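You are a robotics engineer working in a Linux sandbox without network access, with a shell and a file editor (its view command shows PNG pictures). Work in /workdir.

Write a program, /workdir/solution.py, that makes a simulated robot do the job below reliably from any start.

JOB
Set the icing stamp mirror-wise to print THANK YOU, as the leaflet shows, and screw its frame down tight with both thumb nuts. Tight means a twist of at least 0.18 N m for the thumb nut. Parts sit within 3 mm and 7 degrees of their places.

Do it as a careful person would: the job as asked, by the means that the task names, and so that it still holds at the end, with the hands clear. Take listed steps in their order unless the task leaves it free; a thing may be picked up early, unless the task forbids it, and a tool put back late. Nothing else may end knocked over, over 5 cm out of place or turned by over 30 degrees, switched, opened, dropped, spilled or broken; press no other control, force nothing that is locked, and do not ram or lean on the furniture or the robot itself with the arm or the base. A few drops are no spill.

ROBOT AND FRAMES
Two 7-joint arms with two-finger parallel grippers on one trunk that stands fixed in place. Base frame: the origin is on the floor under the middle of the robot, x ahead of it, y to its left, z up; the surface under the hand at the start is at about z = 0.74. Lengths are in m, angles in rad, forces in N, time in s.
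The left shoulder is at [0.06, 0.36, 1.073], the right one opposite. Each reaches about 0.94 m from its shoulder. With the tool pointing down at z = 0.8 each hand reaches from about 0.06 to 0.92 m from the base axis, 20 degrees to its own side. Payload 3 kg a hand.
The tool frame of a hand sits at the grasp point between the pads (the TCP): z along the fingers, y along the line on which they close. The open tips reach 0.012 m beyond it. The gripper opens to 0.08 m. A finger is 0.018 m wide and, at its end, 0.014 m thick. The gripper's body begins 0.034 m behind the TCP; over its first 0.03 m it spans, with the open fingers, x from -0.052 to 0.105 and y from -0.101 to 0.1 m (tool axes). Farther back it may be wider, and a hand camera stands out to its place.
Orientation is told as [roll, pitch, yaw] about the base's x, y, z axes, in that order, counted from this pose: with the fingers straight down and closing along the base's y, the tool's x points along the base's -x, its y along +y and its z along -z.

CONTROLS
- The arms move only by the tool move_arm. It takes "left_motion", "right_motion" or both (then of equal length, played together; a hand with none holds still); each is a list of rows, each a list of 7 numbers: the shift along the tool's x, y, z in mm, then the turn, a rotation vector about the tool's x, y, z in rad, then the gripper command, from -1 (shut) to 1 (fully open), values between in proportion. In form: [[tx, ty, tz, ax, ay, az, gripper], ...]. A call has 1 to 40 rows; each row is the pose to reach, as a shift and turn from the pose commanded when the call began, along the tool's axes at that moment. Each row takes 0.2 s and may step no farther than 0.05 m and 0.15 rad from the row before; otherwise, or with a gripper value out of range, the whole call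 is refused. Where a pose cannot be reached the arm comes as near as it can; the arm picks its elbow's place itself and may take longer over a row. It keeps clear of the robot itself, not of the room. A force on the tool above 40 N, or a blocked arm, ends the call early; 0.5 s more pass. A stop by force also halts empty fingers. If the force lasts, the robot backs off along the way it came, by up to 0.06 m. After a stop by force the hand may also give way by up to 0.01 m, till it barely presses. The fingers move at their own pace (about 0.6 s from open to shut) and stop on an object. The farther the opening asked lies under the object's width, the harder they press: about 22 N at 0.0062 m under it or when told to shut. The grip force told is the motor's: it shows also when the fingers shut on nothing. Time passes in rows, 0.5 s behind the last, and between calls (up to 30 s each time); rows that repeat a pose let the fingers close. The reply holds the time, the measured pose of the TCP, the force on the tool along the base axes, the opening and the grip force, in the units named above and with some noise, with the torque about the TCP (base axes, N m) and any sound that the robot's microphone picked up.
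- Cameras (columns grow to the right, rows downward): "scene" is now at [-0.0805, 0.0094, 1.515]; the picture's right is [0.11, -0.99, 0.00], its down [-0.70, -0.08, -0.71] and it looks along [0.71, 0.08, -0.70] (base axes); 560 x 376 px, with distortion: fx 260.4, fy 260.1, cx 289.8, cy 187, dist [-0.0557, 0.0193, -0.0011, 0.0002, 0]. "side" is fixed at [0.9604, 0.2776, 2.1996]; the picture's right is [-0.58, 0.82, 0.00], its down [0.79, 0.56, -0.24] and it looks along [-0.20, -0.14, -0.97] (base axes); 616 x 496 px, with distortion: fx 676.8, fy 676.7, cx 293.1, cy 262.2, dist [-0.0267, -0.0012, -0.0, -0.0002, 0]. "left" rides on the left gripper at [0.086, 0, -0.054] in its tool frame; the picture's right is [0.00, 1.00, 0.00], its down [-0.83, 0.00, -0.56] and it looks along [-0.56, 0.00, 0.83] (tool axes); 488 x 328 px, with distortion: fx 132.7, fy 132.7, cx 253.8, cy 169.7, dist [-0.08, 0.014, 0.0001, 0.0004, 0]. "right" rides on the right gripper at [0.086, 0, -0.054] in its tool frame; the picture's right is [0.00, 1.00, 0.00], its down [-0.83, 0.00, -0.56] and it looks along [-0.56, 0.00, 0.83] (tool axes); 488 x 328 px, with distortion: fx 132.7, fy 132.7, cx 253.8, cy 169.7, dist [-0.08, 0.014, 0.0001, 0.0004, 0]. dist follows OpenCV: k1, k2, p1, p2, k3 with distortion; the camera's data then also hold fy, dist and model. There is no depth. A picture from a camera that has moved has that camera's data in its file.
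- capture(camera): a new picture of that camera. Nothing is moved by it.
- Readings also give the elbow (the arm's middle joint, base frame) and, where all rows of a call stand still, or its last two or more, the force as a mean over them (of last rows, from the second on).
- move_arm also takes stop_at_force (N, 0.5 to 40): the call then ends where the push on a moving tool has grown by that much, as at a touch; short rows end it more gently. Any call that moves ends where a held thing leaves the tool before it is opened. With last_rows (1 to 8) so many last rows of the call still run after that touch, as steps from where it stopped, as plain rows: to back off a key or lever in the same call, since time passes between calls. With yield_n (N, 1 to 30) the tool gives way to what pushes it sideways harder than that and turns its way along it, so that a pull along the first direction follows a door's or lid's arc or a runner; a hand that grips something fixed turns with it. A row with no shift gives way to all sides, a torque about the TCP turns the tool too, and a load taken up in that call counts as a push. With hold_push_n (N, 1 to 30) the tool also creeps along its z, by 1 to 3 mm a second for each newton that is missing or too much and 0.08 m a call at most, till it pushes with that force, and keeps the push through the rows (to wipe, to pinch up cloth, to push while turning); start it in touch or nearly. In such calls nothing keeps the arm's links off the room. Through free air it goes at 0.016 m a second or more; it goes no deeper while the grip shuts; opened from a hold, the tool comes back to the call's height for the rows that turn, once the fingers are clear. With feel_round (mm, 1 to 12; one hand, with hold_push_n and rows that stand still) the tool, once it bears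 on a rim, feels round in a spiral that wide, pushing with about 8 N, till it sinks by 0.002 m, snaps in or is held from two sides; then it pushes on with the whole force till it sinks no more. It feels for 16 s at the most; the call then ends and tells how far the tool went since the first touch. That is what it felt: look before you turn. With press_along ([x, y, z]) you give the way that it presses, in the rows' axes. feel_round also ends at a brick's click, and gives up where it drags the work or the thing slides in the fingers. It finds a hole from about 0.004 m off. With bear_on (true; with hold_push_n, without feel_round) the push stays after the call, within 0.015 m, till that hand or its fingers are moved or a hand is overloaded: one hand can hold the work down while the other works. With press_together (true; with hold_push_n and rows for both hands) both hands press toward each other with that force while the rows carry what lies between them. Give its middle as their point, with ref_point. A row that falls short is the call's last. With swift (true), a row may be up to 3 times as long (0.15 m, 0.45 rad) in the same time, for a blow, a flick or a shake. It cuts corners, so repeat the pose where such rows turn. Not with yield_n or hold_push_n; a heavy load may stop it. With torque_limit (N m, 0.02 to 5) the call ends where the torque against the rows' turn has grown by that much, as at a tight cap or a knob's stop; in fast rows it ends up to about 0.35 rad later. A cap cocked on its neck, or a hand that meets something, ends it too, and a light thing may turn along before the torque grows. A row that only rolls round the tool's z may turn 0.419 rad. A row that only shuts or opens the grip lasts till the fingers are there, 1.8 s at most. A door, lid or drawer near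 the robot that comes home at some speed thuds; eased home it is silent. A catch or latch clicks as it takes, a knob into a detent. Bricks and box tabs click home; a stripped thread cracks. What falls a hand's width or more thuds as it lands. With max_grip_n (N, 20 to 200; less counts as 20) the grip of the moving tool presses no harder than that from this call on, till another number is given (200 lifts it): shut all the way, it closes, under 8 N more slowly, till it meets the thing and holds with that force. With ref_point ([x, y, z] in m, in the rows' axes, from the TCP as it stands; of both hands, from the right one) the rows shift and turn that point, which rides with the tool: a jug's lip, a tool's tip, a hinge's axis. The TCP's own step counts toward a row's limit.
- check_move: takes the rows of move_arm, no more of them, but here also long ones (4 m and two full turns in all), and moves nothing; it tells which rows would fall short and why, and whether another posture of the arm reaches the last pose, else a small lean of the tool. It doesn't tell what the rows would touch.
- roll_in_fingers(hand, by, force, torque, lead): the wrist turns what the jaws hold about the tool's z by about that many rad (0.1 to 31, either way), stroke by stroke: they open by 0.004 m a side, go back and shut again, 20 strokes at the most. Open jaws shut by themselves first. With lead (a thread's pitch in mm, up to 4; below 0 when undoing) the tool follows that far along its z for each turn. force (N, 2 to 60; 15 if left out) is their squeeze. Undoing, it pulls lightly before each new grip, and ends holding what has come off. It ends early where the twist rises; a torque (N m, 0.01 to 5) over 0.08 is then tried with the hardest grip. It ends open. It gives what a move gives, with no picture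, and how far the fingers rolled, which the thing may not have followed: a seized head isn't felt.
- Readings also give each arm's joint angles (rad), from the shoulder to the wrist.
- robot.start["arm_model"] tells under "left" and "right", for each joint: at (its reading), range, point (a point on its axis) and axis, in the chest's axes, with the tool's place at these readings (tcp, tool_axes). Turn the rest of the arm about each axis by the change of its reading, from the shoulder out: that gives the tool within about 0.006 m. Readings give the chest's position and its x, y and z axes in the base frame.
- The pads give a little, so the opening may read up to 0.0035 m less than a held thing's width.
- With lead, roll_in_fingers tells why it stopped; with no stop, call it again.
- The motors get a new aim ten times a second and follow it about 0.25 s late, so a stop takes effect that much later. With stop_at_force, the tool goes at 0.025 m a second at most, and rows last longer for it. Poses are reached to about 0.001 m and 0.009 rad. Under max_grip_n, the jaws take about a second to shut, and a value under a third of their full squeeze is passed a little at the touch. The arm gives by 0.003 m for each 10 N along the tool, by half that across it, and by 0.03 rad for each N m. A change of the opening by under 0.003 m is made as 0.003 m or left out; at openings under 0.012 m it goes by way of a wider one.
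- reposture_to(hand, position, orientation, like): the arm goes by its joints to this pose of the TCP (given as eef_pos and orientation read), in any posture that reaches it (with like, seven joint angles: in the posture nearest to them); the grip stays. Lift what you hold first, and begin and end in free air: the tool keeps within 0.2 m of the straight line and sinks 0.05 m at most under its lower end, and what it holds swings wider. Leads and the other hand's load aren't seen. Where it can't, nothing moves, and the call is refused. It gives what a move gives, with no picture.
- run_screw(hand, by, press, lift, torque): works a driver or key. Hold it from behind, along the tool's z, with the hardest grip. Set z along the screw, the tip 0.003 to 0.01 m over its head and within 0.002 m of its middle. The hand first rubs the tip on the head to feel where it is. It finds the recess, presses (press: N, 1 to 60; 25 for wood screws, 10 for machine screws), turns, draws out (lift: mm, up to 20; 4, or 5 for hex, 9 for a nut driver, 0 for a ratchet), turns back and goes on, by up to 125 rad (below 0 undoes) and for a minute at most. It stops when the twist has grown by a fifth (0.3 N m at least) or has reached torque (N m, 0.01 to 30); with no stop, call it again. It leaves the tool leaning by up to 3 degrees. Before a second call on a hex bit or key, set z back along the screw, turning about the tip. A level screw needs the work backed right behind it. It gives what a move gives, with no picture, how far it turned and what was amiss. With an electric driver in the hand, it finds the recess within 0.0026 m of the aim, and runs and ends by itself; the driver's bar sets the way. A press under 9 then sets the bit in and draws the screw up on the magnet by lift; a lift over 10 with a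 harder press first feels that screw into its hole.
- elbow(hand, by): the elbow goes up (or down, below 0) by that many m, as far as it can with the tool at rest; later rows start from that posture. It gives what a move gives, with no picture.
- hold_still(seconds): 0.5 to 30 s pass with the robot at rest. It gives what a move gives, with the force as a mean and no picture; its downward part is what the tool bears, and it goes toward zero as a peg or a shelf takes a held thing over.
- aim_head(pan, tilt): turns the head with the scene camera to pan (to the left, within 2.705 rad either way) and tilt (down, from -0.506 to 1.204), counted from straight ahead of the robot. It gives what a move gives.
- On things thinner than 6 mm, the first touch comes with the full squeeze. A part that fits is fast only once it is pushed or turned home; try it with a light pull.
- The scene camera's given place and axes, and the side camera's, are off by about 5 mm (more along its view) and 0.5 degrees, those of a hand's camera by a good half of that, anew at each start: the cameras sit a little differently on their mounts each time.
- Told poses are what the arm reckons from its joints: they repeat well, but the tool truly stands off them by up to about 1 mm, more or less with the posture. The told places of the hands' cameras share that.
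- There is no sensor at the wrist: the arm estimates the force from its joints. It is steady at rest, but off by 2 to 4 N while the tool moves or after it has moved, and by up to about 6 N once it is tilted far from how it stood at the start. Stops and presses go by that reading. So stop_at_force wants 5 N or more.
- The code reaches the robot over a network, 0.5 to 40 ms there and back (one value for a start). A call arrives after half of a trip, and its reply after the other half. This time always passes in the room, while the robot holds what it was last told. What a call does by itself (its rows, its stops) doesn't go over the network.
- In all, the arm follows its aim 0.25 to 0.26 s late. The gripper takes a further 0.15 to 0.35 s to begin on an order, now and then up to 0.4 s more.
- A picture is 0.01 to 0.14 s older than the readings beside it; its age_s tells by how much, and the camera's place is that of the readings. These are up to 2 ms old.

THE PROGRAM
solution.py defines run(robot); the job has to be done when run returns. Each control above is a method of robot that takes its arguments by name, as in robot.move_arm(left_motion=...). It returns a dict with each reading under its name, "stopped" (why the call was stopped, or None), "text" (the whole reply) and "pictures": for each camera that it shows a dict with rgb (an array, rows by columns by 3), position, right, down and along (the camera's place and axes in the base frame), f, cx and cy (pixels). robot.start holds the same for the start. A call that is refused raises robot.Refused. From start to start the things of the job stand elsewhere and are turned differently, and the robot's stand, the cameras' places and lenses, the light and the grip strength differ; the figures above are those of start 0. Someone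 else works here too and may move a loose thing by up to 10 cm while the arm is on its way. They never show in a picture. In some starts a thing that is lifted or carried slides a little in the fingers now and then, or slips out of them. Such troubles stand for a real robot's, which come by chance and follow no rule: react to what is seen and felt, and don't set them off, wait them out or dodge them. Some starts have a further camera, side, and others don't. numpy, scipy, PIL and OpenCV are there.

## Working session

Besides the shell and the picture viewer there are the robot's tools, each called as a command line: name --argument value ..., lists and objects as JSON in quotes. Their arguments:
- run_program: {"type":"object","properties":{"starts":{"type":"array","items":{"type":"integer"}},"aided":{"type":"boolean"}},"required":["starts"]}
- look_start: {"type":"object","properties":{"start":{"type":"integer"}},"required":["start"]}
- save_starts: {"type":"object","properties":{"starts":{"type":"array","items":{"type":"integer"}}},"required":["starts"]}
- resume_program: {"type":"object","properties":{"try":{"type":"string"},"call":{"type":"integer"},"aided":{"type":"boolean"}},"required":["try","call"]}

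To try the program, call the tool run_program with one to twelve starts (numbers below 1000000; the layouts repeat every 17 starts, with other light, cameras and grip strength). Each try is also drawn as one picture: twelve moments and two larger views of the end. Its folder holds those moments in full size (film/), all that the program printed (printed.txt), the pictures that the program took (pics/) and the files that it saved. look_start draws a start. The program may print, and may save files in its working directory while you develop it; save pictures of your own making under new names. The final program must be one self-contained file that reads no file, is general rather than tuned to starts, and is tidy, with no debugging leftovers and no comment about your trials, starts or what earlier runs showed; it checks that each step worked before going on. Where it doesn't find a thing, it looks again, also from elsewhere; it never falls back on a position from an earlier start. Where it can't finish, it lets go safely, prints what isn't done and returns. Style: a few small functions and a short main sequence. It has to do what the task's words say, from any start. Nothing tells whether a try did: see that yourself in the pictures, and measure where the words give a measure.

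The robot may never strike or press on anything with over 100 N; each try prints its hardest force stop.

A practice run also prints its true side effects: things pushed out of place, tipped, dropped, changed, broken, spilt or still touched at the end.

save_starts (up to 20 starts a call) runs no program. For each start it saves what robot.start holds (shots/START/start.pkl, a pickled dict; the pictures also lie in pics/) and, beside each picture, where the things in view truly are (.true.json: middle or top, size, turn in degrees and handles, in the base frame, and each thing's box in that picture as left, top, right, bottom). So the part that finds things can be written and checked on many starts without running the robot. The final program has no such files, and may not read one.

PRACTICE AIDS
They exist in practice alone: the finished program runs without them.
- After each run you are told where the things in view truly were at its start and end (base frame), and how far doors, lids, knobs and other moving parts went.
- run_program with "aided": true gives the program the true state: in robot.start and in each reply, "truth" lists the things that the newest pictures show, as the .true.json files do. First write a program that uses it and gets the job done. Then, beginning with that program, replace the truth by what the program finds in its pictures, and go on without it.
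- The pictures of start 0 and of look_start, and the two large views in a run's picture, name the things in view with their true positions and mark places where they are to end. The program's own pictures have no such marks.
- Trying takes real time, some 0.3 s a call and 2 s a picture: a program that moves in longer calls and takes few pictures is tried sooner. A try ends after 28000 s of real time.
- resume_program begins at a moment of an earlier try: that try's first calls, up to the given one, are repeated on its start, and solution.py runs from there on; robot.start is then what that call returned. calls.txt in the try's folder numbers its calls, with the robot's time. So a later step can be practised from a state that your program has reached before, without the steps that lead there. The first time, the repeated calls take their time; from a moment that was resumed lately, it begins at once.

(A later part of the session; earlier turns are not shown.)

```bash
cd /workdir && cat src/e_plan.py src/f_scene.py
```

```text
# ---------------------------------------------------------------- planning a pick and a place

class Relief:
    """The height of everything on the table, with a small margin, as a map."""
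    CELL, MARGIN = 1.5 * MM, 1.8 * MM
    GRID = plane((0.3, 1.15), (-0.75, 0.75), 2.0, CELL)

    def __init__(self, boxes):
        self.height = np.full(self.GRID.shape[:2], TABLE + self.MARGIN)
        for solid in boxes:
            window = tuple(slice(max(cells.min() - 3, 0), cells.max() + 4) for cells in self.cells(corners_of([solid])))
            enter, leave = crossing(solid, self.GRID[window], -UP, self.MARGIN)
            self.height[window] = np.maximum(self.height[window], np.where(enter < leave, 2.0 - enter, 0))

    def cells(self, points):
        return tuple(np.clip(np.int32((points[..., k] - self.GRID[0, 0, k]) / self.CELL + 0.5), 0, size - 1)
                     for k, size in enumerate(self.GRID.shape[:2]))

    def clash(self, tools, openings):
        """The cost of how deep hands at these poses reach into something."""
        points = np.float32(HAND_POINTS + np.multiply.outer(openings, HAND_SPREAD))
        points = carry(np.float32(tools), points)
        depth = np.maximum((self.height[self.cells(points)] - points[..., 2]).max(-1), 0) / MM
        return 2 * depth + 0.5 * depth ** 2

    def free_spots(self):
        """Points on the board, and how much room there is round each."""
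        bare = abs(self.height - BOARD_TOP - self.MARGIN) < MM
        room = cv2.distanceTransform(np.uint8(bare), cv2.DIST_L2, 5)[::8, ::8] * self.CELL
        return self.GRID[::8, ::8][room > 0.018] * [1, 1, 0] + BOARD_TOP * UP, room[room > 0.018]


def skin(solid, spacing):
    """Points on the faces of a box."""
    T, half = solid
    points = np.array(list(itertools.product(*(np.linspace(-1, 1, 2 + int(2 * size / spacing)) for size in half))))
    return carry(T, points[abs(points).max(1) == 1] * half)


FINGER_SKINS = [skin(solid, spacing) for solid, spacing in zip(FINGERS, (5 * MM, 9 * MM) * 2)]
HAND_POINTS = np.concatenate(FINGER_SKINS + [skin(solid, 17 * MM) for solid in PALM + CAMERA])
HAND_SPREAD = np.zeros_like(HAND_POINTS)
HAND_SPREAD[:sum(map(len, FINGER_SKINS)), 1] = np.repeat([0.5, 0.5, -0.5, -0.5], list(map(len, FINGER_SKINS)))
PAD = np.array(list(itertools.product(np.linspace(-9, 9, 5), [0], np.linspace(-12, 12, 7)))) * MM
LEANS = np.radians(np.arange(-32, 49, 8))  # About the closing line; the camera goes up with them.

# How a small thing is handled: how far beyond the grasp point its middle lies when it is fitted, its widths
# along its axes, and the faces on which it can lie, each with the regrasps that it then still takes.
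Handling = namedtuple("Handling", "depth widths faces regrasps")
TILE_HANDLING = Handling(10 * MM, np.array([20, 20, 23.5]) * MM,
                         np.array([UP, (1, 0, 0), (-1, 0, 0), (0, 0.98, -0.19), (0, -0.98, -0.19), -UP]), np.r_[0, 1, 1, 1, 1, 2])
NUT_HANDLING = Handling(9 * MM, np.array([26.8, 26.8, 11]) * MM, np.array([UP, -UP]), np.r_[0, 0])

Grasps = namedtuple("Grasps", "tool held opening width cost")
Plan = namedtuple("Plan", "cost arm grasp release")


class Thing:
    """A loose tile or nut as it was last seen."""

    def __init__(self, merit, kind, T):
        self.merit, self.kind, self.pose = merit, kind, T

    @property
    def handling(self):
        return NUT_HANDLING if self.kind == "nut" else TILE_HANDLING

    @property
    def fitting_holds(self):
        """The two poses in the tool frame in which it can be fitted."""
        return pose(self.handling.depth * UP, DOWN @ spin([0, np.pi]))


def squared(thing, yaw):
    """How pads that close at a yaw square a thing up: by what angle, to what attitude, and along which of its axes."""
    closing, axes = spin(yaw)[:, 1], thing.pose[:3, :3]
    if thing.kind == "nut":
        z = axes[:, 2] * np.copysign(1, axes[2, 2])
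        x = unit(np.cross(closing, z) + 1e-9)
        axes = np.c_[x, np.cross(z, x), z]
    k = np.argmax(abs(closing @ axes))
    turn = swing(axes[:, k] * np.sign(closing @ axes[:, k]), closing)
    return np.linalg.norm(turn), rot(turn) @ axes, k


def grasps_of(thing, relief):
    """The ways of taking a thing from above with the closing line level, each with its cost."""
    T, handling = thing.pose, thing.handling
    level = T[:3, np.argmin(abs(T[2, :2]))] if thing.kind != "nut" or tilt(T) < 0.1 else np.cross(T[:3, 2], UP)
    lean, depth, shift, spare = (grid.ravel() for grid in np.meshgrid(
        LEANS, handling.depth + np.arange(-6, 7, 3) * MM, np.array([-5, 0, 5]) * MM, np.array([8, 13, 19]) * MM))
    found = []
    for yaw in np.arctan2(level[1], level[0]) + np.arange(32) * np.pi / 16:
        skew, axes, k = squared(thing, yaw)
        if skew > 0.5:
            continue
        tools = tool(T[:3, 3], yaw, np.outer(lean, spin(yaw)[:, 1])) @ pose(np.c_[shift, 0 * shift, -depth])
        held = inverse(tools) @ pose(T[:3, 3], axes)
        pad = carry(inverse(held), PAD)
        touch = (abs(pad) < handling.widths / 2).all(-1).mean(-1)
        on_flange = (thing.kind != "nut" and k == 1) * (pad[..., 2].min(-1) < -5 * MM)
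        opening = handling.widths[k] + spare
        cost = 25 * skew ** 2 + abs(lean) + 3 * (k == 2) + 15 * on_flange - 0.1 * spare / MM + 2
        cost += 6 * (1 - touch) + 150 * np.maximum(0.17 - touch, 0) + relief.clash(tools, opening)
        found.append((tools, held, opening, np.full(len(cost), handling.widths[k]), cost))
    grasps = Grasps(*map(np.concatenate, zip(*found)))
    return Grasps(*(column[grasps.cost < grasps.cost.min() + 60] for column in grasps))


def fitting_strain(arm, held, goals):
    return np.min([arm.strain(goal @ inverse(held)) for goal in goals], axis=0)


def plan_fitting(thing, grasps, goals, arms):
    """The best way of taking a thing straight to its place."""
    fits = np.min([abs(grasps.held - held).max((1, 2)) for held in thing.fitting_holds], axis=0) < 1e-4
    costs = np.array([grasps.cost + 1e3 * ~fits + 10 * (arm.strain(grasps.tool) + fitting_strain(arm, grasps.held, goals))
                      + 0.5 * rank for rank, arm in enumerate(arms)])
    a, g = np.unravel_index(costs.argmin(), costs.shape)
    return Plan(costs[a, g], arms[a], Grasps(*(column[g] for column in grasps)), None)


def best_spot(thing, relief, arm, release, grasp, goals, fitters):
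    """Where on the board to let go of a thing, so that it is easily taken to its place from there."""
    spots, room = relief.free_spots()
    index, yaw = (grid.ravel() for grid in np.meshgrid(np.arange(len(spots)), np.arange(16) * np.pi / 8))
    stands, lying = pose(spots[index], spin(yaw)), release @ grasp.held
    upright = stands @ pose(lying[2, 3] * UP, rot(swing(lying[:3, 2], UP)) @ lying[:3, :3])
    onward = np.min([fitter.strain(upright @ inverse(held)) + fitting_strain(fitter, held, goals)
                     + 0.1 * np.linalg.norm(spots[index] - fitter.shoulder, axis=1)
                     for fitter in fitters for held in thing.fitting_holds], axis=0)
    tools = stands @ moved(release, -lying[:3, 3] * [1, 1, 0])
    cost = 10 * arm.strain(tools) + onward + 0.02 * (np.maximum(0.05 - room[index], 0) / MM) ** 2
    short = np.argsort(cost + np.random.uniform(0, 3, len(cost)))[:1200]
    cost = cost[short] + relief.clash(tools[short], np.full(len(short), grasp.width + 16 * MM))
    return cost.min(), tools[short[cost.argmin()]]


def plan_regrasp(thing, grasps, relief, goals, arms, fitters):
    """The best way of putting a thing down on the board, turned toward upright and in easy reach."""
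    best = Plan(np.inf, None, None, None)
    choices = []
    for lean, (rank, arm) in itertools.product(LEANS, enumerate(arms)):
        release = tool([0, 0, 0], 0, [0, lean, 0])
        lying = release @ grasps.held
        angles = np.arccos(np.clip(lying[:, 2, :3] @ thing.handling.faces.T, -1, 1))
        landing = (15 * thing.handling.regrasps + 8 * angles + 200 * np.maximum(angles - 0.56, 0)).min(1)
        foot = -carry(lying, corners_of(SHAPES[thing.kind].boxes))[..., 2].min(1)
        height = np.maximum(foot, 2.2 * MM - carry(release, HAND_CORNERS)[:, 2].min())
        cost = grasps.cost + 10 * arm.strain(grasps.tool) + landing + abs(lean) + (height - foot) / MM + 0.5 * rank + 12
        g = cost.argmin()
        choices.append((cost[g], arm, Grasps(*(column[g] for column in grasps)), moved(release, height[g] * UP)))
    for cost, arm, grasp, release in sorted(choices, key=lambda choice: choice[0]):
        if cost < best.cost:
            extra, release = best_spot(thing, relief, arm, release, grasp, goals, fitters)
            best = min(best, Plan(cost + extra, arm, grasp, release), key=lambda plan: plan.cost)
    return best


# ---------------------------------------------------------------- keeping track of the table

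LOOSE_COUNT = 12
SURE, LIKELY, POSSIBLE = 0.75, 0.55, 0.4  # Merits of a fit.
SURVEY = [(-0.18, 0.1, 0), (-0.18, 0.3, 0), (-0.04, 0.3, 0), (-0.04, 0.1, 0),
          (0.07, 0.1, np.pi), (0.07, 0.3, np.pi), (0.18, 0.3, np.pi), (0.18, 0.1, np.pi)]
CLOSE_UPS = [(0, 0.015), (2.1, 0.015), (np.pi, 0.08), (4.2, 0.015)]
ROUND_SLAB = [(-np.pi / 2, 0.04), (0, 0.03), (np.pi / 2, 0.04), (np.pi, 0.05)]
SHIFTS = (0, 0.04, -0.04)  # By how much the camera's stations move when it has to look again.


class Scene:
    """The arms, and where everything was last seen."""

    def __init__(self, robot):
        self.arms = [Arm(robot, "left"), Arm(robot, "right")]
        self.board = self.block = self.frame = self.frame_rest = None
        self.loose, self.fitted, self.framed = [], [], False

    def use(self, arm):
        """Clears the table for one arm, which then comes first in the list."""
        self.arms.sort(key=lambda other: other is not arm)
        self.arms[1].park()
        return arm

    def arm_on(self, side):
        return max(self.arms, key=lambda arm: arm.side * side)

    def fitted_boxes(self):
        return [solid for kind, seat in self.fitted for solid in placed(self.block @ seat, SHAPES[kind].boxes)]

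    def boxes(self, without=None):
        boxes = placed(self.block, BLOCK_BOXES) + placed(self.frame, [PLATE, *LIPS]) + self.fitted_boxes()
        return boxes + [solid for thing in self.loose if thing is not without
                        for solid in placed(thing.pose, SHAPES[thing.kind].boxes)]

    def boxes_round(self, point, without=None):
        return [solid for solid in self.boxes(without)
                if np.linalg.norm(solid.pose[:3, 3] - point) < 0.05 + solid.half.max()]

    def relief(self, thing, without=None):
        """The table, with room kept for the leaflet that slopes up behind the board, and for the walls."""
        behind = max(0.2, carry(inverse(self.board), thing.pose[:3, 3])[1] + 0.024)
        leaflet = self.board @ pose([0, behind, TABLE - BOARD_TOP], rot([np.radians(52), 0, 0]))
        walls = [box((x - 50, x + 50), (-400, 400), (0, 400)) for x in (-600, 600)]
        return Relief(self.boxes(without) + placed(self.board, BOARD.boxes + walls) + placed(self.frame_rest, [PLATE])
                      + placed(self.block, [PLATE]) + placed(leaflet, [box((-600, 600), (10, 400), (-10, 0))]))

    def ground(self, point):
        """About the height on which something rests at a point."""
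        for slab in (self.frame, self.block, self.frame_rest):
            if (abs(carry(inverse(slab), point)[:2]) < PLATE.half[:2]).all():
                return slab[2, 3]
        return (TABLE + BOARD_TOP) / 2

    def locate_block(self, views):
        if self.framed:
            self.block = locate(views, STAMP, self.block, self.arms[1].hand)
            self.frame = self.block @ FRAME_SEAT
        else:
            self.block = locate(views, BLOCK, self.block, self.fitted_boxes())

    def known(self, point, without=None):
        places = [thing.pose for thing in self.loose if thing is not without] + [self.block @ seat for _, seat in self.fitted]
        return any(np.linalg.norm((T[:3, 3] - point)[:2]) < 0.016 for T in places)


def locate(views, shape, T, others=(), slack=FLAT):
    """The pose of the board, the block or the frame, which has to be near the one given."""
    T = refine(views, shape, T, slack, others, radii=(8, 5, 3, 2, 1.5))
    if agreement(views, shape, T[None]).item() < 0.3:
        raise Trouble("a part of the stamp is not where it was seen")
    return T


def spot_frame(views):
    """The frame, which lies on its rest unless it has fallen on to the board or the tiles, or leans between."""
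    def fit(height, lean, slack):
        rough = spot_slab(views, STEEL, PLATE.half[:2], height) @ pose(rotation=rot([lean, 0, 0]))
        T = refine(views, FRAME, rough, slack, radii=(8, 5, 3, 2, 1.5))
        return agreement(views, FRAME, T[None]).item(), T

    fits = [fit(FRAME_TOP, 0, FLAT)]
    if fits[0][0] < SURE:
        fits += [fit(height, lean, FREE) for height in (0.76, 0.773, 0.786, 0.799) for lean in (-0.2, 0, 0.2, 0.4)]
    return max(fits, key=lambda fit: fit[0])[1]


def overview(scene, shift):
    """Finds the board, the frame and the block from high up."""
    views = [scene.use(arm).look_at([0.58 - shift, (0.15 - shift) * arm.side], 0, 0, 1.02) for arm in list(scene.arms)]
    scene.board = locate(views, BOARD, spot_slab(views, BLUE, (0.3, 0.165), BOARD_TOP))
    for arm in scene.arms:
        arm.bound = arm.side * scene.board[1, 3] + 0.38
    if scene.framed:
        scene.block = spot_slab(views, STEEL, PLATE.half[:2], BLOCK_TOP + FRAME_SEAT[2, 3]) @ inverse(FRAME_SEAT)
    else:
        scene.frame = spot_frame(views)
        scene.block = spot_slab(views, TEAL, (0.108, 0.049), BLOCK_TOP)
    scene.locate_block(views)


def calibrate(scene, arm):
    """Measures how the camera sits on a hand, from views of the block from all sides."""
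    views = scene.use(arm).look_round(scene.block[:3, 3], ROUND_SLAB, CRUISE)
    arm.mount += mount_error(views, [locate([view], BLOCK, locate([view], BLOCK, scene.block, slack=FREE), slack=FREE) for view in views])
    scene.locate_block(views)


def settled(views, merit, kind, T, others):
    """A fit, made exact by knowing that a thing which is nearly level stands flat on the board or the table."""
    if kind == "nut" and T[2, 2] < 0:
        T = T @ pose(rotation=DOWN)
    if tilt(T) < 0.22:
        half = 5.5 * MM if kind == "nut" else 10 * MM
        foot = T[2, 3] - half
        level = min((TABLE, BOARD_TOP), key=lambda z: abs(z - foot)) if foot < BOARD_TOP + 6 * MM else foot
        T = refine(views, SHAPES[kind], pose([*T[:2, 3], level + half], spin(heading(T))), FLAT, others, radii=(2, 1.5))
    return Thing(merit, kind, T)


def notice(scene, views):
    """Looks in the views for the tiles and nuts that are missing. Gives the spots where they still may be."""
    doubtful = []
    for spot in sorted(busy_spots(views), key=lambda spot: scene.ground(spot) > BOARD_TOP):
        centre = np.r_[spot[:2], scene.ground(spot) + 11 * MM]
        close = best_views(views, centre, 4)
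        if len(close) > 1 and not scene.known(centre):
            others = scene.boxes_round(centre)
            thing = settled(close, *recognise(close, centre, WIDE, others), others)
            if thing.merit < POSSIBLE:
                doubtful.append(centre)
            elif not scene.known(thing.pose[:3, 3]):
                scene.loose.append(thing)
        if sum(thing.merit > LIKELY for thing in scene.loose) + len(scene.fitted) >= LOOSE_COUNT:
            return []
    return [centre for centre in doubtful if scene.ground(centre) < BOARD_TOP]


def survey(scene, shift):
    """Looks over the whole table from near by, and takes stock of the tiles and nuts."""
    views = [scene.use(arm).look_at(scene.board[:2, 3] + [x + shift, (y + shift) * arm.side], yaw, 0.086, 0.875)
             for arm in list(scene.arms) for x, y, yaw in SURVEY]
    scene.board = locate(views, BOARD, scene.board)
    if not scene.framed:
        scene.frame = locate(views, FRAME, scene.frame)
    closes = [best_views(views, thing.pose[:3, 3], 4) for thing in scene.loose]
    scene.loose = [thing for thing, close in zip(scene.loose, closes)
                   if close and best_fit(close, [(0, thing.kind, thing.pose)], 1, ())[0] > LIKELY]
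    for rank, centre in enumerate(notice(scene, views)[:8]):
        if not scene.known(centre):
            scene.loose.append(Thing(POSSIBLE / (2 + rank), "tile", pose(centre)))


def examine(scene, arm, thing):
    """Looks at a thing from several sides. Gives what is there now, if anything."""
    centre = thing.pose[:3, 3]
    views = scene.use(arm).look_round(centre, CLOSE_UPS[:4 if thing.kind == "tile" else 3], max(0.825, centre[2] + 0.055))
    scene.loose.remove(thing)
    others = scene.boxes_round(centre)
    fit = recognise(views, centre, NEAR, others)
    if fit[0] < LIKELY:
        fit = max(fit, recognise(views, centre, WIDE, others), key=lambda fit: fit[0])
    thing = settled(views, *fit, others)
    if thing.merit > POSSIBLE and not scene.known(thing.pose[:3, 3]):
        scene.loose.append(thing)
        return thing
    notice(scene, views)
    return None


def find(scene, kind, goals):
    """A loose thing of a kind, just examined, or else a tipped tile that may turn out to be it."""
    def handiness(arm):
        reach = np.linalg.norm(thing.pose[:3, 3] - arm.shoulder)
        return 200 * max(reach - 0.84, 0) + min(fitting_strain(arm, thing.fitting_holds, goals).min(), 2) + reach

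    def promising(thing):
        return thing.kind == kind or (thing.kind == "tile" and kind != "nut")

    def rank(thing):
        return thing.kind == kind, promising(thing), min(thing.merit, LIKELY), -apart(thing.pose, goals[0])

    for shift in SHIFTS:
        tried = []
        while options := [thing for thing in scene.loose if thing not in tried and (promising(thing) or thing.merit < SURE or shift)]:
            thing = max(options, key=rank)
            seen = examine(scene, min(scene.arms, key=handiness), thing)
            if seen and promising(seen):
                return seen
            tried.append(seen)
            gone = not seen and thing.merit > LIKELY and not any(other.kind == kind for other in scene.loose)
            if gone or len(tried) > 2 * LOOSE_COUNT:
                break
        overview(scene, shift)
        survey(scene, shift)
    raise Trouble(f"the {kind} was not found")
```

```bash
cd /workdir && cat src/g_job.py; cat z_dev.py; cat mkres.py x8.py off.py
```

```text
# ---------------------------------------------------------------- the job

NUDGES = np.array([(0, 0), (1, 0), (-1, 0), (0, 1), (0, -1)]) * 1.3 * MM
NUT_OPENING, NUT_DOWN = 35 * MM, 1.5 * MM
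TWIST = 0.25  # N m. It is over the 0.18 that is asked, because the arm feels a twist only roughly.


def seats_of(kind, seat):
    """A seat on the block, and its half turn if the thing looks the same that way round."""
    return [seat, seat @ pose(rotation=spin(np.pi))][:2 if kind in ("H", "N", "O") else 1]


def take(arm, grasp):
    """Grips a thing and gives its pose in the tool frame."""
    arm.opening = grasp.opening
    arm.travel(raised(grasp.tool))
    if not arm.go(grasp.tool, stop_at_force=12) and apart(arm.at, grasp.tool) > 4 * MM:
        raise Trouble("the fingers met something on their way down")
    arm.settle(grasp.tool, MM)
    arm.grip(0)
    if arm.read("width") < grasp.width / 2:
        raise Trouble("the fingers shut on nothing")
    return moved(grasp.held, carry(inverse(arm.at), grasp.tool[:3, 3]) * [1, 0, 1])


def holding(arm):
    return arm.opening == 0 and arm.read("width") > 1.5 * MM


def put_down(arm, thing, held, release):
    """Lets go of a thing on the board and notes how it will lie."""
    arm.travel(raised(release))
    arm.go(moved(release, 0.5 * MM * UP), stop_at_force=8)
    T, faces = arm.at @ held, thing.handling.faces
    face = T[:3, :3] @ faces[np.argmax(faces @ T[2, :3])]
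    thing.pose = pose([*T[:2, 3], BOARD_TOP + 0.009], rot(swing(face, UP)) @ T[:3, :3])
    arm.grip(arm.read("width") + 16 * MM)
    arm.rise()


def after_slide(view, arm, thing, held):
    """A held thing's pose in the tool frame, allowing for how far it is seen to have slid down in the fingers."""
    slides = np.arange(-3, 10) * MM
    slide = slides[agreement([view], SHAPES[thing.kind], arm.at @ moved(held, np.outer(slides, UP))).argmax()]
    return moved(held, (slide - 0.5 * MM) * UP) if slide > 2.5 * MM else held


def fit(scene, arm, thing, held, seats):
    """Lowers the thing in the hand into its seat on the block and lets go."""
    seat = min(seats, key=lambda seat: arm.strain(scene.block @ seat @ inverse(held)))
    arm.travel(raised(scene.block @ seat @ inverse(held)))
    view = arm.look()
    held = after_slide(view, arm, thing, held)
    view.blinds += placed(arm.at @ held, SHAPES[thing.kind].boxes)
    scene.locate_block([view])
    goal = scene.block @ seat @ inverse(held)
    for nudge in NUDGES:
        aim = goal @ pose([*nudge, 0])
        if not arm.go(moved(aim, 8 * MM * UP), stop_at_force=10):
            break
        arm.settle(moved(aim, 8 * MM * UP))
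        arm.go(moved(aim, -0.5 * MM * UP), stop_at_force=12)
        if holding(arm) and arm.at[2, 3] < goal[2, 3] + 2 * MM:
            thing.pose = scene.block @ seat
            arm.grip(arm.read("width") + 8 * MM)
            return arm.rise()
    raise Trouble(f"the {thing.kind} did not go into its place")


def seated(scene, thing, seats):
    if thing.kind == "nut":
        return apart(thing.pose, scene.block @ seats[0]) < 4 * MM and tilt(thing.pose) < 0.1
    return any(apart(thing.pose, scene.block @ seat) < 2 * MM and tilt(thing.pose) < 0.1
               and abs(wrap(heading(thing.pose) - heading(scene.block @ seat))) < 0.1 for seat in seats)


def looks_like(views, kind, T):
    return (yellowness(views, T) if kind == "nut" else likeness(views, kind, T)) > 0.5


def check_seat(scene, arm, thing, seats):
    """Looks at a thing that was just let go of in its seat."""
    view = arm.look()
    scene.locate_block([view])
    others = scene.boxes_round(thing.pose[:3, 3], thing)
    thing.pose = refine([view], SHAPES[thing.kind], thing.pose, FLAT, others)
    return looks_like([view], thing.kind, thing.pose) and seated(scene, thing, seats)


def let_go(arm):
    """Frees a hand. What it holds is first lowered till it rests."""
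    if holding(arm):
        arm.go(pose([*arm.aim[:2, 3], TABLE + 0.016], arm.aim[:3, :3]), stop_at_force=8)
        arm.grip(arm.read("width") + 8 * MM)
    arm.rise()


def persist(scene, attempt, *arguments):
    """Repeats an attempt till it tells of success. After a trouble it frees the hands and looks round afresh."""
    troubles = []
    for _ in range(20):
        try:
            if attempt(scene, *arguments):
                return
        except Trouble as trouble:
            troubles.append(trouble)
            if len(troubles) > 6:
                break
            with suppress(Trouble):
                for arm in scene.arms:
                    let_go(arm)
                overview(scene, SHIFTS[len(troubles) % 3])
                if len(troubles) % 3 == 0:
                    survey(scene, 0.02)
    raise Failure(troubles[-1] if troubles else "the step did not come out right in many tries")


def handle(scene, thing, kind, seats, fitters):
    """Takes a thing to its seat if one grasp will do, else to a better place. Tells whether it is seated."""
    goals = [scene.block @ seat for seat in seats]
    grasps, relief = grasps_of(thing, scene.relief(thing)), scene.relief(thing, without=thing)
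    plan = plan_fitting(thing, grasps, goals, [arm for arm in scene.arms if arm in fitters])
    if thing.kind != kind or plan.cost > 15:
        regrasp = plan_regrasp(thing, grasps, relief, goals, scene.arms, fitters)
        plan = regrasp if thing.kind != kind or regrasp.cost < plan.cost else plan
    if plan.cost > 200:
        raise Trouble(f"the {kind} lies where it cannot be gripped")
    arm = scene.use(plan.arm)
    held = take(arm, plan.grasp)
    try:
        if plan.release is not None:
            put_down(arm, thing, held, plan.release)
            return False
        fit(scene, arm, thing, held, seats)
    except Trouble:
        thing.pose = pose([*arm.at[:2, 3], scene.ground(arm.at[:3, 3]) + 0.011])
        if holding(arm):
            grasp = Grasps(*(np.array([column]) for column in plan.grasp._replace(held=held)))
            put_down(arm, thing, held, plan_regrasp(thing, grasp, relief, goals, [arm], fitters).release)
        raise
    return check_seat(scene, arm, thing, seats)


def bring(scene, kind, seat, fitters):
    """Finds a tile or a nut and takes it one move toward its seat on the block. Tells whether it is there."""
    seats = seats_of(kind, seat)
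    thing = find(scene, kind, [scene.block @ seat for seat in seats])
    if not (thing.kind == kind and seated(scene, thing, seats) or handle(scene, thing, kind, seats, fitters)):
        return False
    scene.loose.remove(thing)
    scene.fitted.append((kind, seat))
    return True


def draw_block_near(scene):
    """Slides the block toward the robot till every pocket is in reach of an upright hand."""
    def strain(block):
        holds = Thing(0, "tile", None).fitting_holds
        return max(min(fitting_strain(arm, holds, [block @ seat]).min() for arm in scene.arms) for _, seat in TYPE)

    for _ in range(3):
        if strain(scene.block @ pose([0, 3 * MM, 0])) == 0:
            return
        gap = -carry(inverse(scene.block) @ scene.frame, CORNERS * PLATE.half)[:, 1].max() - 0.052
        ways = np.arange(0, max(min(gap - 0.006, 0.04), MM), MM)
        way = min(ways, key=lambda way: strain(scene.block @ pose([0, 8 * MM - way, 0])))
        if way < 2 * MM:
            return
        arm = scene.use(scene.arm_on(scene.block[1, 3]))
        hook = tool([0, -ROW * MM, 9.3 * MM], np.pi / 2)
        arm.opening = 0.0775
        arm.travel(raised(scene.block @ hook))
        scene.locate_block([arm.look()])
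        if arm.go(scene.block @ hook, stop_at_force=8):
            arm.go(scene.block @ moved(hook, [0, -way - 4 * MM, 0]), stop_at_force=15)
            scene.block = pose([*(arm.at @ inverse(moved(hook, [0, -4 * MM, 0])))[:2, 3], BLOCK_TOP], scene.block[:3, :3])
            arm.go(scene.block @ hook)
        arm.rise()
        scene.locate_block([arm.look()])


def check_type(scene):
    """Looks at every tile on the block. Those that do not seem as the leaflet shows them count as loose again."""
    views = scene.use(scene.arms[0]).look_round(scene.block[:3, 3], [(0, 0.0), (np.pi / 2, 0.04)], CRUISE)
    scene.locate_block(views)
    fitted, scene.fitted = scene.fitted, []
    for kind, seat in fitted:
        if looks_like(views, kind, scene.block @ seat):
            scene.fitted.append((kind, seat))
        else:
            scene.loose.append(Thing(SURE, kind, scene.block @ seat))


def fill_pockets(scene):
    for glyph, seat in TYPE:
        if not any(apart(seat, filled) < MM for _, filled in scene.fitted):
            persist(scene, bring, glyph, seat, list(scene.arms))


def set_type(scene):
    """Fills the far row and then the near row, looks them over and puts right what is amiss."""
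    fill_pockets(scene)
    check_type(scene)
    fill_pockets(scene)
    return True


def hover(scene, arm, spot, opening):
    """Takes a hand over a spot on the block and looks where the block is."""
    arm.opening = opening
    arm.travel(raised(scene.block @ spot))
    view = arm.look()
    scene.locate_block([view])
    return view


def frame_seated(scene, arm, expected):
    """Looks where the frame is, and tells whether it lies flat on the block."""
    scene.frame = locate([arm.look()], FRAME, expected, slack=FREE)
    return apart(scene.frame, scene.block @ FRAME_SEAT) < 4 * MM and tilt(scene.frame) < 0.035


def lower_frame(scene, arm, held):
    """Lowers the frame in the hand over the tiles and the studs. Tells whether it went home."""
    arm.travel(raised(scene.block @ FRAME_SEAT @ inverse(held)))
    for nudge in NUDGES:
        scene.frame = locate([arm.look()], FRAME, arm.at @ held, slack=FREE)
        held = inverse(arm.at) @ scene.frame
        goal = scene.block @ FRAME_SEAT @ pose([*nudge, 0]) @ inverse(held)
        arm.settle(moved(goal, 24 * MM * UP))
        arm.go(goal, stop_at_force=8)
        if frame_seated(scene, arm, arm.at @ held):
            return True
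        arm.rise()
    return False


def take_frame(scene, arm, lip):
    arm.opening = 14 * MM
    arm.travel(raised(scene.frame @ lip))
    scene.frame = locate([arm.look()], FRAME, scene.frame, slack=FREE if tilt(scene.frame) else FLAT)
    return take(arm, Grasps(scene.frame @ lip, inverse(lip), 14 * MM, 3 * MM, 0))


def lay_frame(scene):
    """Lays the frame on the block, held by its near lip. If it has fallen or will not go home, it goes back first."""
    arm = scene.use(scene.arm_on(scene.frame_rest[1, 3]))
    lip = tool([0, -50.5 * MM, 13 * MM], np.pi / 2 * (1 - arm.side))
    fallen = apart(scene.frame, scene.frame_rest) > 15 * MM or tilt(scene.frame) > 0.1
    if not fallen:
        hover(scene, arm, FRAME_SEAT @ lip, 14 * MM)
    held = take_frame(scene, arm, lip)
    if not fallen and lower_frame(scene, arm, held):
        arm.grip(7.5 * MM)
        arm.rise()
        scene.framed = frame_seated(scene, arm, scene.frame)
        return scene.framed
    arm.travel(raised(scene.frame_rest @ lip))
    let_go(arm)
    overview(scene, 0)
    scene.frame_rest = scene.frame
    set_type(scene)
    return False


def stud_of(arm):
    """Where a nut rests on the stud at an arm's end of the block, before it is turned."""
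    return pose([-arm.side * STUD * MM, 0, 14.8 * MM], spin(np.pi / 2))


def nut_gap(scene, arm):
    """How far the nut at an arm's end of the block stands off the frame. Infinite if there is no nut."""
    view = hover(scene, scene.use(arm), stud_of(arm) @ tool([0, 0, 0]), NUT_OPENING)
    halfway = scene.block @ moved(stud_of(arm), -3 * MM * UP)
    nut = refine([view], NUT, halfway, np.array([0.5, 0.5, 5, 0, 0, 0]) * MM, radii=(5, 3, 2, 1.5))
    return nut[2, 3] - 5.5 * MM - scene.frame[2, 3] if merit([view], "nut", nut) > POSSIBLE else np.inf


def reach_for_nut(scene, arm):
    """Puts an arm's fingers round its nut, while the other bears down on the frame so that the block cannot turn."""
    holder = scene.use(scene.arm_on(-arm.side))
    spot = tool([arm.side * 95 * MM, -34 * MM, 18.5 * MM], np.pi / 2 * (1 + arm.side))
    hover(scene, holder, spot, 0)
    holder.go(scene.block @ spot, stop_at_force=8)
    holder.play(np.array([holder.aim] * 5), hold_push_n=12, bear_on=True)
    holder.aim = holder.at
    scene.arms.reverse()
    spot = stud_of(arm) @ tool([0, 0, 6 * MM])
    hover(scene, arm, spot, NUT_OPENING)
    if not arm.go(scene.block @ spot, stop_at_force=10) and apart(arm.at, scene.block @ spot) > 3 * MM:
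        raise Trouble("the fingers met something on their way down to the nut")


def centre_on_nut(scene, arm, height, yaw):
    """Sets the open fingers afresh round the nut, since the block gives a little as the nut is turned."""
    arm.opening = NUT_OPENING
    arm.go(tool([*arm.aim[:2, 3], BLOCK_TOP + height], yaw))
    arm.mind_elbow()
    scene.locate_block([arm.look()])
    arm.settle(tool([*(scene.block @ stud_of(arm))[:2, 3], BLOCK_TOP + height], yaw), 0.6 * MM)


def screw_on(scene, arm):
    """Puts a nut on the stud at an arm's end of the block and runs it down. One that binds is turned back."""
    if nut_gap(scene, arm) == np.inf:
        scene.fitted = [(kind, seat) for kind, seat in scene.fitted if apart(seat, stud_of(arm)) > MM]
        persist(scene, bring, "nut", stud_of(arm), [arm])
    reach_for_nut(scene, arm)
    for _ in range(4):
        centre_on_nut(scene, arm, 21 * MM, 0)
        if arm.roll(20, torque=TWIST):
            break
    gap = nut_gap(scene, arm)
    if NUT_DOWN < gap < np.inf:
        reach_for_nut(scene, arm)
        arm.roll(-20)
        let_go(arm)
    return gap < NUT_DOWN


def wring(scene, arm, twist, stops, strokes):
    """Turns a nut in slow strokes with the full grip, till so many of them have met a twist. Tells whether they did."""
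    for _ in range(strokes):
        centre_on_nut(scene, arm, 19 * MM, 0.4)
        arm.opening = 0
        stops -= not arm.play(arm.aim @ pose(rotation=spin(0.05 * np.r_[[0] * 5, 1:17])), torque_limit=twist)
        arm.grip(NUT_OPENING)
        if not stops:
            break
    return not stops


def tighten(scene, arm):
    """Draws a nut up tight, and then as much further as the grip allows, short of harm."""
    reach_for_nut(scene, arm)
    if not wring(scene, arm, TWIST - 0.03, 3, 10):
        return False
    wring(scene, arm, TWIST + 0.1, 3, 8)
    return nut_gap(scene, arm) < NUT_DOWN


def prepare(scene):
    """Finds everything, and brings the block into reach."""
    overview(scene, 0)
    scene.frame_rest = scene.frame
    for arm in list(scene.arms):
        calibrate(scene, arm)
    draw_block_near(scene)
    survey(scene, 0)
    scene.frame_rest = scene.frame
    return True


def run(robot):
    scene = Scene(robot)
    left, right = scene.arms
    steps = [("finding the stamp", prepare), ("setting the tiles", set_type), ("laying the frame", lay_frame),
             ("screwing on the left nut", screw_on, left), ("screwing on the right nut", screw_on, right),
             ("tightening the left nut", tighten, left), ("tightening the right nut", tighten, right)]
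    try:
        while steps:
            persist(scene, *steps[0][1:])
            steps.pop(0)
        print("Done: the stamp is set and screwed down.")
    except (Failure, robot.Refused) as failure:
        print(f"Stopped, because {failure}. Not done: {', '.join(name for name, *_ in steps)}.")
    for arm in scene.arms:
        with suppress(Trouble, robot.Refused):
            let_go(arm)
            arm.park()


# ================================================================ development only
import resource, pickle, time, traceback, functools
np.set_printoptions(suppress=True, linewidth=220, precision=2)
_log = open('log.txt', 'w'); _S = {'truth': {}, 'views': [], 'tag': '', 'calls': 0, 't': 0}
def log(*a): print('[%d %.0fs]' % (_S['calls'], _S['t']), *a, file=_log, flush=True)
def fmt(T): return '(%.1f %.1f %.1f yaw %.1f tilt %.1f)' % (*(T[:3, 3] * 1e3), np.degrees(heading(T)), np.degrees(tilt(T)))
def ftool(T):
    l, y = lean_and_yaw(T); return '(%.1f %.1f %.1f yaw %.1f lean %.0f)' % (*(T[:3, 3] * 1e3), np.degrees(y), np.degrees(l @ spin(y)[:, 1]))
def true_near(p, word=''):
    L = [t for t in _S.get('last', []) if (word in t['name'] if word else 'tile' in t['name'] or 'nut' in t['name'])]
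    if not L: return ''
    t = min(L, key=lambda t: np.linalg.norm(np.array(t['centre']) - p))
    return 'TRUE %s d=%s yaw %s tilt %s' % (t['name'], ((np.array(t['centre']) - p) * 1e3).round(1), t['yaw'], t['tilt'])
class Proxy:
    def __init__(s, robot): s._r = robot; s.start = robot.start; s.Refused = robot.Refused
    def __getattr__(s, name):
        f = getattr(s._r, name)
        def g(**kw):
            r = f(**kw); _S['calls'] += 1; _S['t'] = r.get('t', _S['t'])
            if name == 'capture' and 'truth' in r: _S['last'] = r['truth']
            if 'left_elbow' in r:
                if r['left_elbow'][1] > 0.425 and 'left' in str(kw) or r['right_elbow'][1] < -0.46 and 'right' in str(kw): log('    ELBOW', name, r['left_elbow'], r['right_elbow'], r['left_eef_pos'], r['right_eef_pos'])
                _S['grip'] = max(_S.get('grip', 0), r['left_gripper_force'], r['right_gripper_force'])
                _S['el'] = max(_S.get('el', 0), r['left_elbow'][1]); _S['er'] = min(_S.get('er', 0), r['right_elbow'][1]); _S['ne'] = _S.get('ne', 0) + (name == 'elbow')
            extra = [l for l in r.get('text', '').split('\n') if not l.startswith(('left', 'right', 'chest', 'head', 't:'))]
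            if name != 'capture' and (r.get('stopped') or extra): log('   ', name, extra)
            return r
        return g
def safely(f, *a, **k):
    try: f and f(*a, **k)
    except Exception as e: log('HOOK', repr(e))
def hook(owner, name, before=None, after=None):
    get = (lambda: globals()[name]) if owner is None else (lambda: getattr(owner, name))
    try: f = get()
    except (KeyError, AttributeError): return
    @functools.wraps(f)
    def g(*a, **k):
        safely(before, *a, **k)
        try: r = f(*a, **k)
        except Trouble as e:
            if not getattr(e, 'told', 0): log('TROUBLE in', name, e); e.told = 1; _S['nt'] = _S.get('nt', 0) + 1
            raise
        safely(after, r, *a, **k)
        return r
    globals().__setitem__(name, g) if owner is None else setattr(owner, name, g)
def tag(t): _S['tag'] = t
def keep_view(v, arm):
    if arm.opening == 0 and arm.read('width') > 0.001 and _S.get('last'):
        t = min(_S['last'], key=lambda t: np.linalg.norm(np.array(t.get('centre', (9, 9, 9))) - arm.at[:3, 3]))
        log('  in hand', t['name'], carry(inverse(arm.at), t['centre']) * 1e3, 'yaw', t['yaw'], 'tilt', t['tilt'], 'w', arm.read('width'))
    _S['views'].append(dict(rgb=cv2.imencode('.png', np.uint8(v.rgb))[1], told=v.told, focus=v.focus, centre=v.centre, lens=v.lens, mount=arm.mount, blinds=[tuple(b) for b in v.blinds],
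                            tag=_S['tag'], hand=arm.name, at=arm.at, width=arm.read('width'), truth=_S.get('last'), call=_S['calls']))
def state(scene, note):
    pickle.dump(dict(board=scene.board, block=scene.block, frame=scene.frame, frame_rest=scene.frame_rest, fitted=list(scene.fitted), framed=scene.framed,
                     loose=[(t.merit, t.kind, t.pose) for t in scene.loose], arms=[(a.name, a.mount, a.opening, a.aim, a.eye) for a in scene.arms]), open('state_%d.pkl' % _S['calls'], 'wb'))
    log('STATE', note)
def restore(robot, path):
    d = pickle.loads(path); pics = robot.start.setdefault('pictures', {})
    for h in ('left', 'right'):
        pics.setdefault(h, {'position': np.zeros(3)})
    robot.start.setdefault('arm_model', {h: {'point': [None, [0.06, y, 0]]} for h, y in (('left', .36), ('right', -.36))})
    if 'left_eef_pos' not in robot.start: robot.start.update(robot.hold_still(seconds=0.5), pictures=pics)
    scene = Scene(robot)
    for k in ('board', 'block', 'frame', 'frame_rest', 'fitted', 'framed'): setattr(scene, k, d[k])
    scene.loose = [Thing(*t) for t in d['loose']]; A = {a.name: a for a in scene.arms}; scene.arms = [A[a[0]] for a in d['arms']]
    for a, (_, m, o, aim, eye) in zip(scene.arms, d['arms']): a.mount, a.opening, a.aim, a.eye = m, o, aim, eye
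    for a in scene.arms: a.bound = a.side * scene.board[1, 3] + 0.38
    return scene
def show(t): return '%s %.2f %s' % (t.kind, t.merit, fmt(t.pose)) if t else 'nothing'
hook(Arm, 'look', after=keep_view)
def joints(r, arm, *a, **k):
    j = arm.read('joint angles'); P = arm.posture(arm.at); _S['j6'] = min(_S.get('j6', 9), j[5]); _S['j5'] = max(_S.get('j5', 0), abs(j[4]))
    if abs(j[4]) > 1.3 or j[5] < 0.15 or abs(j[6] - P.roll) > 0.35 or _S.get('loud'): log('  JOINTS', arm.name, np.array(j), 'model roll %.2f bend %.2f' % P[1:], ftool(arm.at))
hook(Arm, 'travel', after=joints); hook(Arm, 'rise'); hook(Arm, 'untangle', lambda arm: log('UNTANGLE', arm.name, arm.read('joint angles')), lambda r, arm: log(' untangled', arm.read('joint angles'), ftool(arm.at)))
hook(None, 'overview', lambda *a: tag('overview'), lambda r, s, *a: log('overview', fmt(s.board), fmt(s.block), fmt(s.frame)))
hook(None, 'calibrate', lambda *a: tag('calibrate'), lambda r, s, arm: log('mount', arm.name, arm.mount * 1e3, fmt(s.block), true_near(s.block[:3, 3], 'block')))
hook(None, 'draw_block_near', lambda *a: tag('draw'), lambda r, s: log('drawn', fmt(s.block), true_near(s.block[:3, 3], 'block')))
def loose(s): return ' '.join('%s:%.2f(%.0f,%.0f)' % (t.kind, t.merit, *t.pose[:2, 3] * 1e3) for t in s.loose)
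hook(None, 'survey', lambda *a: (tag('survey'), log('survey')), lambda r, s, *a: log('loose', loose(s)))
hook(None, 'notice', after=lambda r, s, v: len(v) < 9 and log('noticed', loose(s)))
hook(None, 'examine', lambda s, arm, t: tag('examine ' + t.kind), lambda r, s, arm, t: log('examine', arm.name, t.kind, '->', show(r), true_near((r or t).pose[:3, 3])))
hook(None, 'plan_fitting', after=lambda r, *a: r.cost > 8 and log(' fitting cost %.1f' % r.cost))
hook(None, 'plan_regrasp', after=lambda r, *a: log(' regrasp cost %.1f' % r.cost, r.arm.name, ftool(r.release)))
hook(None, 'take', lambda arm, g: tag('take') or log(' take', arm.name, ftool(g.tool), 'open %.0f cost %.1f' % (g.opening * 1e3, g.cost)), lambda r, arm, g: log(' held', r[:3, 3] * 1e3, 'width', arm.read('width'), arm.read('gripper_force')))
hook(None, 'fit', lambda s, arm, t, *a: tag('fit ' + t.kind))
hook(None, 'check_seat', lambda s, arm, t, *a: tag('check ' + t.kind), lambda r, s, arm, t, seats: log(' check', r, fmt(inverse(s.block) @ t.pose), true_near(t.pose[:3, 3])))
hook(None, 'bring', lambda s, k, *a: state(s, 'bring ' + k))
for _n in ('screw_on', 'tighten'): hook(None, _n, (lambda n: lambda s, arm: (state(s, n + arm.name), tag('screw')))(_n), (lambda n: lambda r, s, arm: log(n, arm.name, r, truth('nut'), truth('stamp')))(_n))
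hook(None, 'looks_like', after=lambda r, v, k, T: log('   looks', k, '%.2f' % (yellowness(v, T) if k == 'nut' else likeness(v, k, T))))
hook(None, 'check_type', lambda *a: tag('type'))
hook(None, 'lay_frame', lambda s: (state(s, 'frame'), tag('frame')))
hook(None, 'frame_seated', after=lambda r, s, *a: log(' frame', r, fmt(inverse(s.block @ FRAME_SEAT) @ s.frame), true_near(s.frame[:3, 3], 'stamp frame')))
def truth(word): return ' '.join('%s %s yaw %s tilt %s;' % (t['name'], t['centre'], t['yaw'], t['tilt']) for t in _S.get('last', []) if word in t['name'])
hook(None, 'nut_gap', after=lambda r, s, arm: log(' gap', arm.name, r and r * 1e3, truth('nut')))
hook(None, 'after_slide', after=lambda r, v, arm, t, h: apart(r, h) and log(' SLID', apart(r, h) * 1e3))
hook(None, 'spot_frame', after=lambda r, v: log(' spot_frame', fmt(r), '%.2f' % agreement(v, FRAME, r[None]).item(), truth('stamp frame')))
hook(None, 'wring', after=lambda r, s, arm, *a: log(' wring', a, r))
def nut_yaws(): return [(t['yaw'], t['centre']) for t in _S.get('last', []) if 'nut' in t['name'] or 'block' in t['name']]
hook(Arm, 'roll', after=lambda r, arm, *a, **k: log(' roll', r, ftool(arm.at), arm.read('width'), arm.read('moment'), [arm.readings[('left' if arm.side < 0 else 'right') + k] for k in ('_eef_pos', '_contact_force', '_orientation')]))
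hook(Scene, 'locate_block', after=lambda r, s, v: s.framed and log('   true', fmt(s.block), nut_yaws()))
hook(None, 'persist', after=None); hook(None, 'let_go', lambda arm: log('let_go', arm.name, holding(arm)))
hook(None, 'find'); hook(None, 'handle'); hook(None, 'put_down')
hook(None, 'locate', after=lambda r, v, shape, T, *a, **k: _S['tag'].split()[0] not in ('calibrate',) and log('  locate', [n for n in ('BOARD', 'BLOCK', 'FRAME', 'STAMP') if globals()[n] is shape][0], len(v), '%.2f' % agreement(v, shape, r[None]).item(), 'moved', (r[:3, 3] - T[:3, 3]) * 1e3, '%.2f' % np.degrees(heading(r) - heading(T))))
def _go(r, arm, T, **k):
    if k and (not r or _S['tag'].split()[0] in ('fit', 'draw', 'frame', 'screw')): log('  go', r, ftool(T), 'err', (arm.at[:3, 3] - T[:3, 3]) * 1e3, 'F', arm.read('contact_force'))
hook(Arm, 'go', after=_go)
_run = run
def run(robot):
    t0 = time.time()
    try: globals().get('experiment', _run)(Proxy(robot))
    except Exception: log(traceback.format_exc()); print(traceback.format_exc()[-250:])
    print('grip', _S.get('grip'), 'elbow', _S.get('el'), 'troubles', _S.get('nt', 0))
    log('END real %.0f cpu %.0f pictures %d' % (time.time() - t0, time.process_time(), len(_S['views'])), 'rss', resource.getrusage(0).ru_maxrss // 1000, 'elbows', _S.get('el'), _S.get('er'), _S.get('ne'), 'j5', _S.get('j5'), 'j6', _S.get('j6'))
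    pickle.dump(_S['views'], open('views.pkl', 'wb'))
# usage: mkres.py state.pkl body.py -> x_res.py (STATE bytes + body)
import sys,pickle
open('x_res.py','w').write('STATE = %r\n'%open(sys.argv[1],'rb').read()+open(sys.argv[2]).read())
def experiment(robot):
    s = restore(robot, STATE)
    robot.start.update({'left_eef_pos': [0.5302, 0.2137, 1.1026], 'left_orientation': [0.0, -0.002, 0.0], 'left_joint angles': [0.194, -0.19, 0.101, 2.201, 0.021, 1.129, 0.284]}) if 0 else None
    arm = s.arms[0]; arm.readings = dict(arm.readings)
    robot.start.update({'left_eef_pos': [0.5302, 0.2137, 1.1026], 'left_orientation': [0.0, -0.002, 0.0], 'left_joint angles': [0.194, -0.19, 0.101, 2.201, 0.021, 1.129, 0.284]})
    _S['loud'] = 1
    arm.travel(tool([0.6, 0.25, 0.9]))
    rng = np.random.default_rng(0); n = 0
    while n < 60:
        yaw = rng.uniform(-np.pi, np.pi)
        T = tool([rng.uniform(0.5, 0.88), rng.uniform(-0.15, 0.42), 0.77], yaw, rng.choice(LEANS) * spin(yaw)[:, 1])
        if arm.strain(T) < 0.3 and raised(T)[0, 3] < 0.84:
            n += 1
            try: arm.travel(raised(T, 0.85))
            except Trouble: pass
"""offline scene from a state pickle"""
import pickle, sys, types, glob
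src=''.join(open(f).read() for f in sorted(glob.glob('/workdir/src/*.py')))
exec(compile(src,'src','exec'))
np.set_printoptions(suppress=True, linewidth=220, precision=2)
class R:
    Refused=RuntimeError
    start=pickle.load(open('/workdir/shots/0/start.pkl','rb'))
def load(path):
    d=pickle.load(open(path,'rb')); s=Scene(R())
    for k in ('board','block','frame','frame_rest','fitted','framed'): setattr(s,k,d[k])
    s.loose=[Thing(*t) for t in d['loose']]
    for a in s.arms: a.bound=a.side*s.board[1,3]+0.38
    return s
def ftool(T):
    l,y=lean_and_yaw(T); return '(%.1f %.1f %.1f yaw %.1f lean %.0f side %.0f)'%(*(T[:3,3]*1e3),np.degrees(y),np.degrees(l@spin(y)[:,1]),np.degrees(l@spin(y)[:,0]))
```

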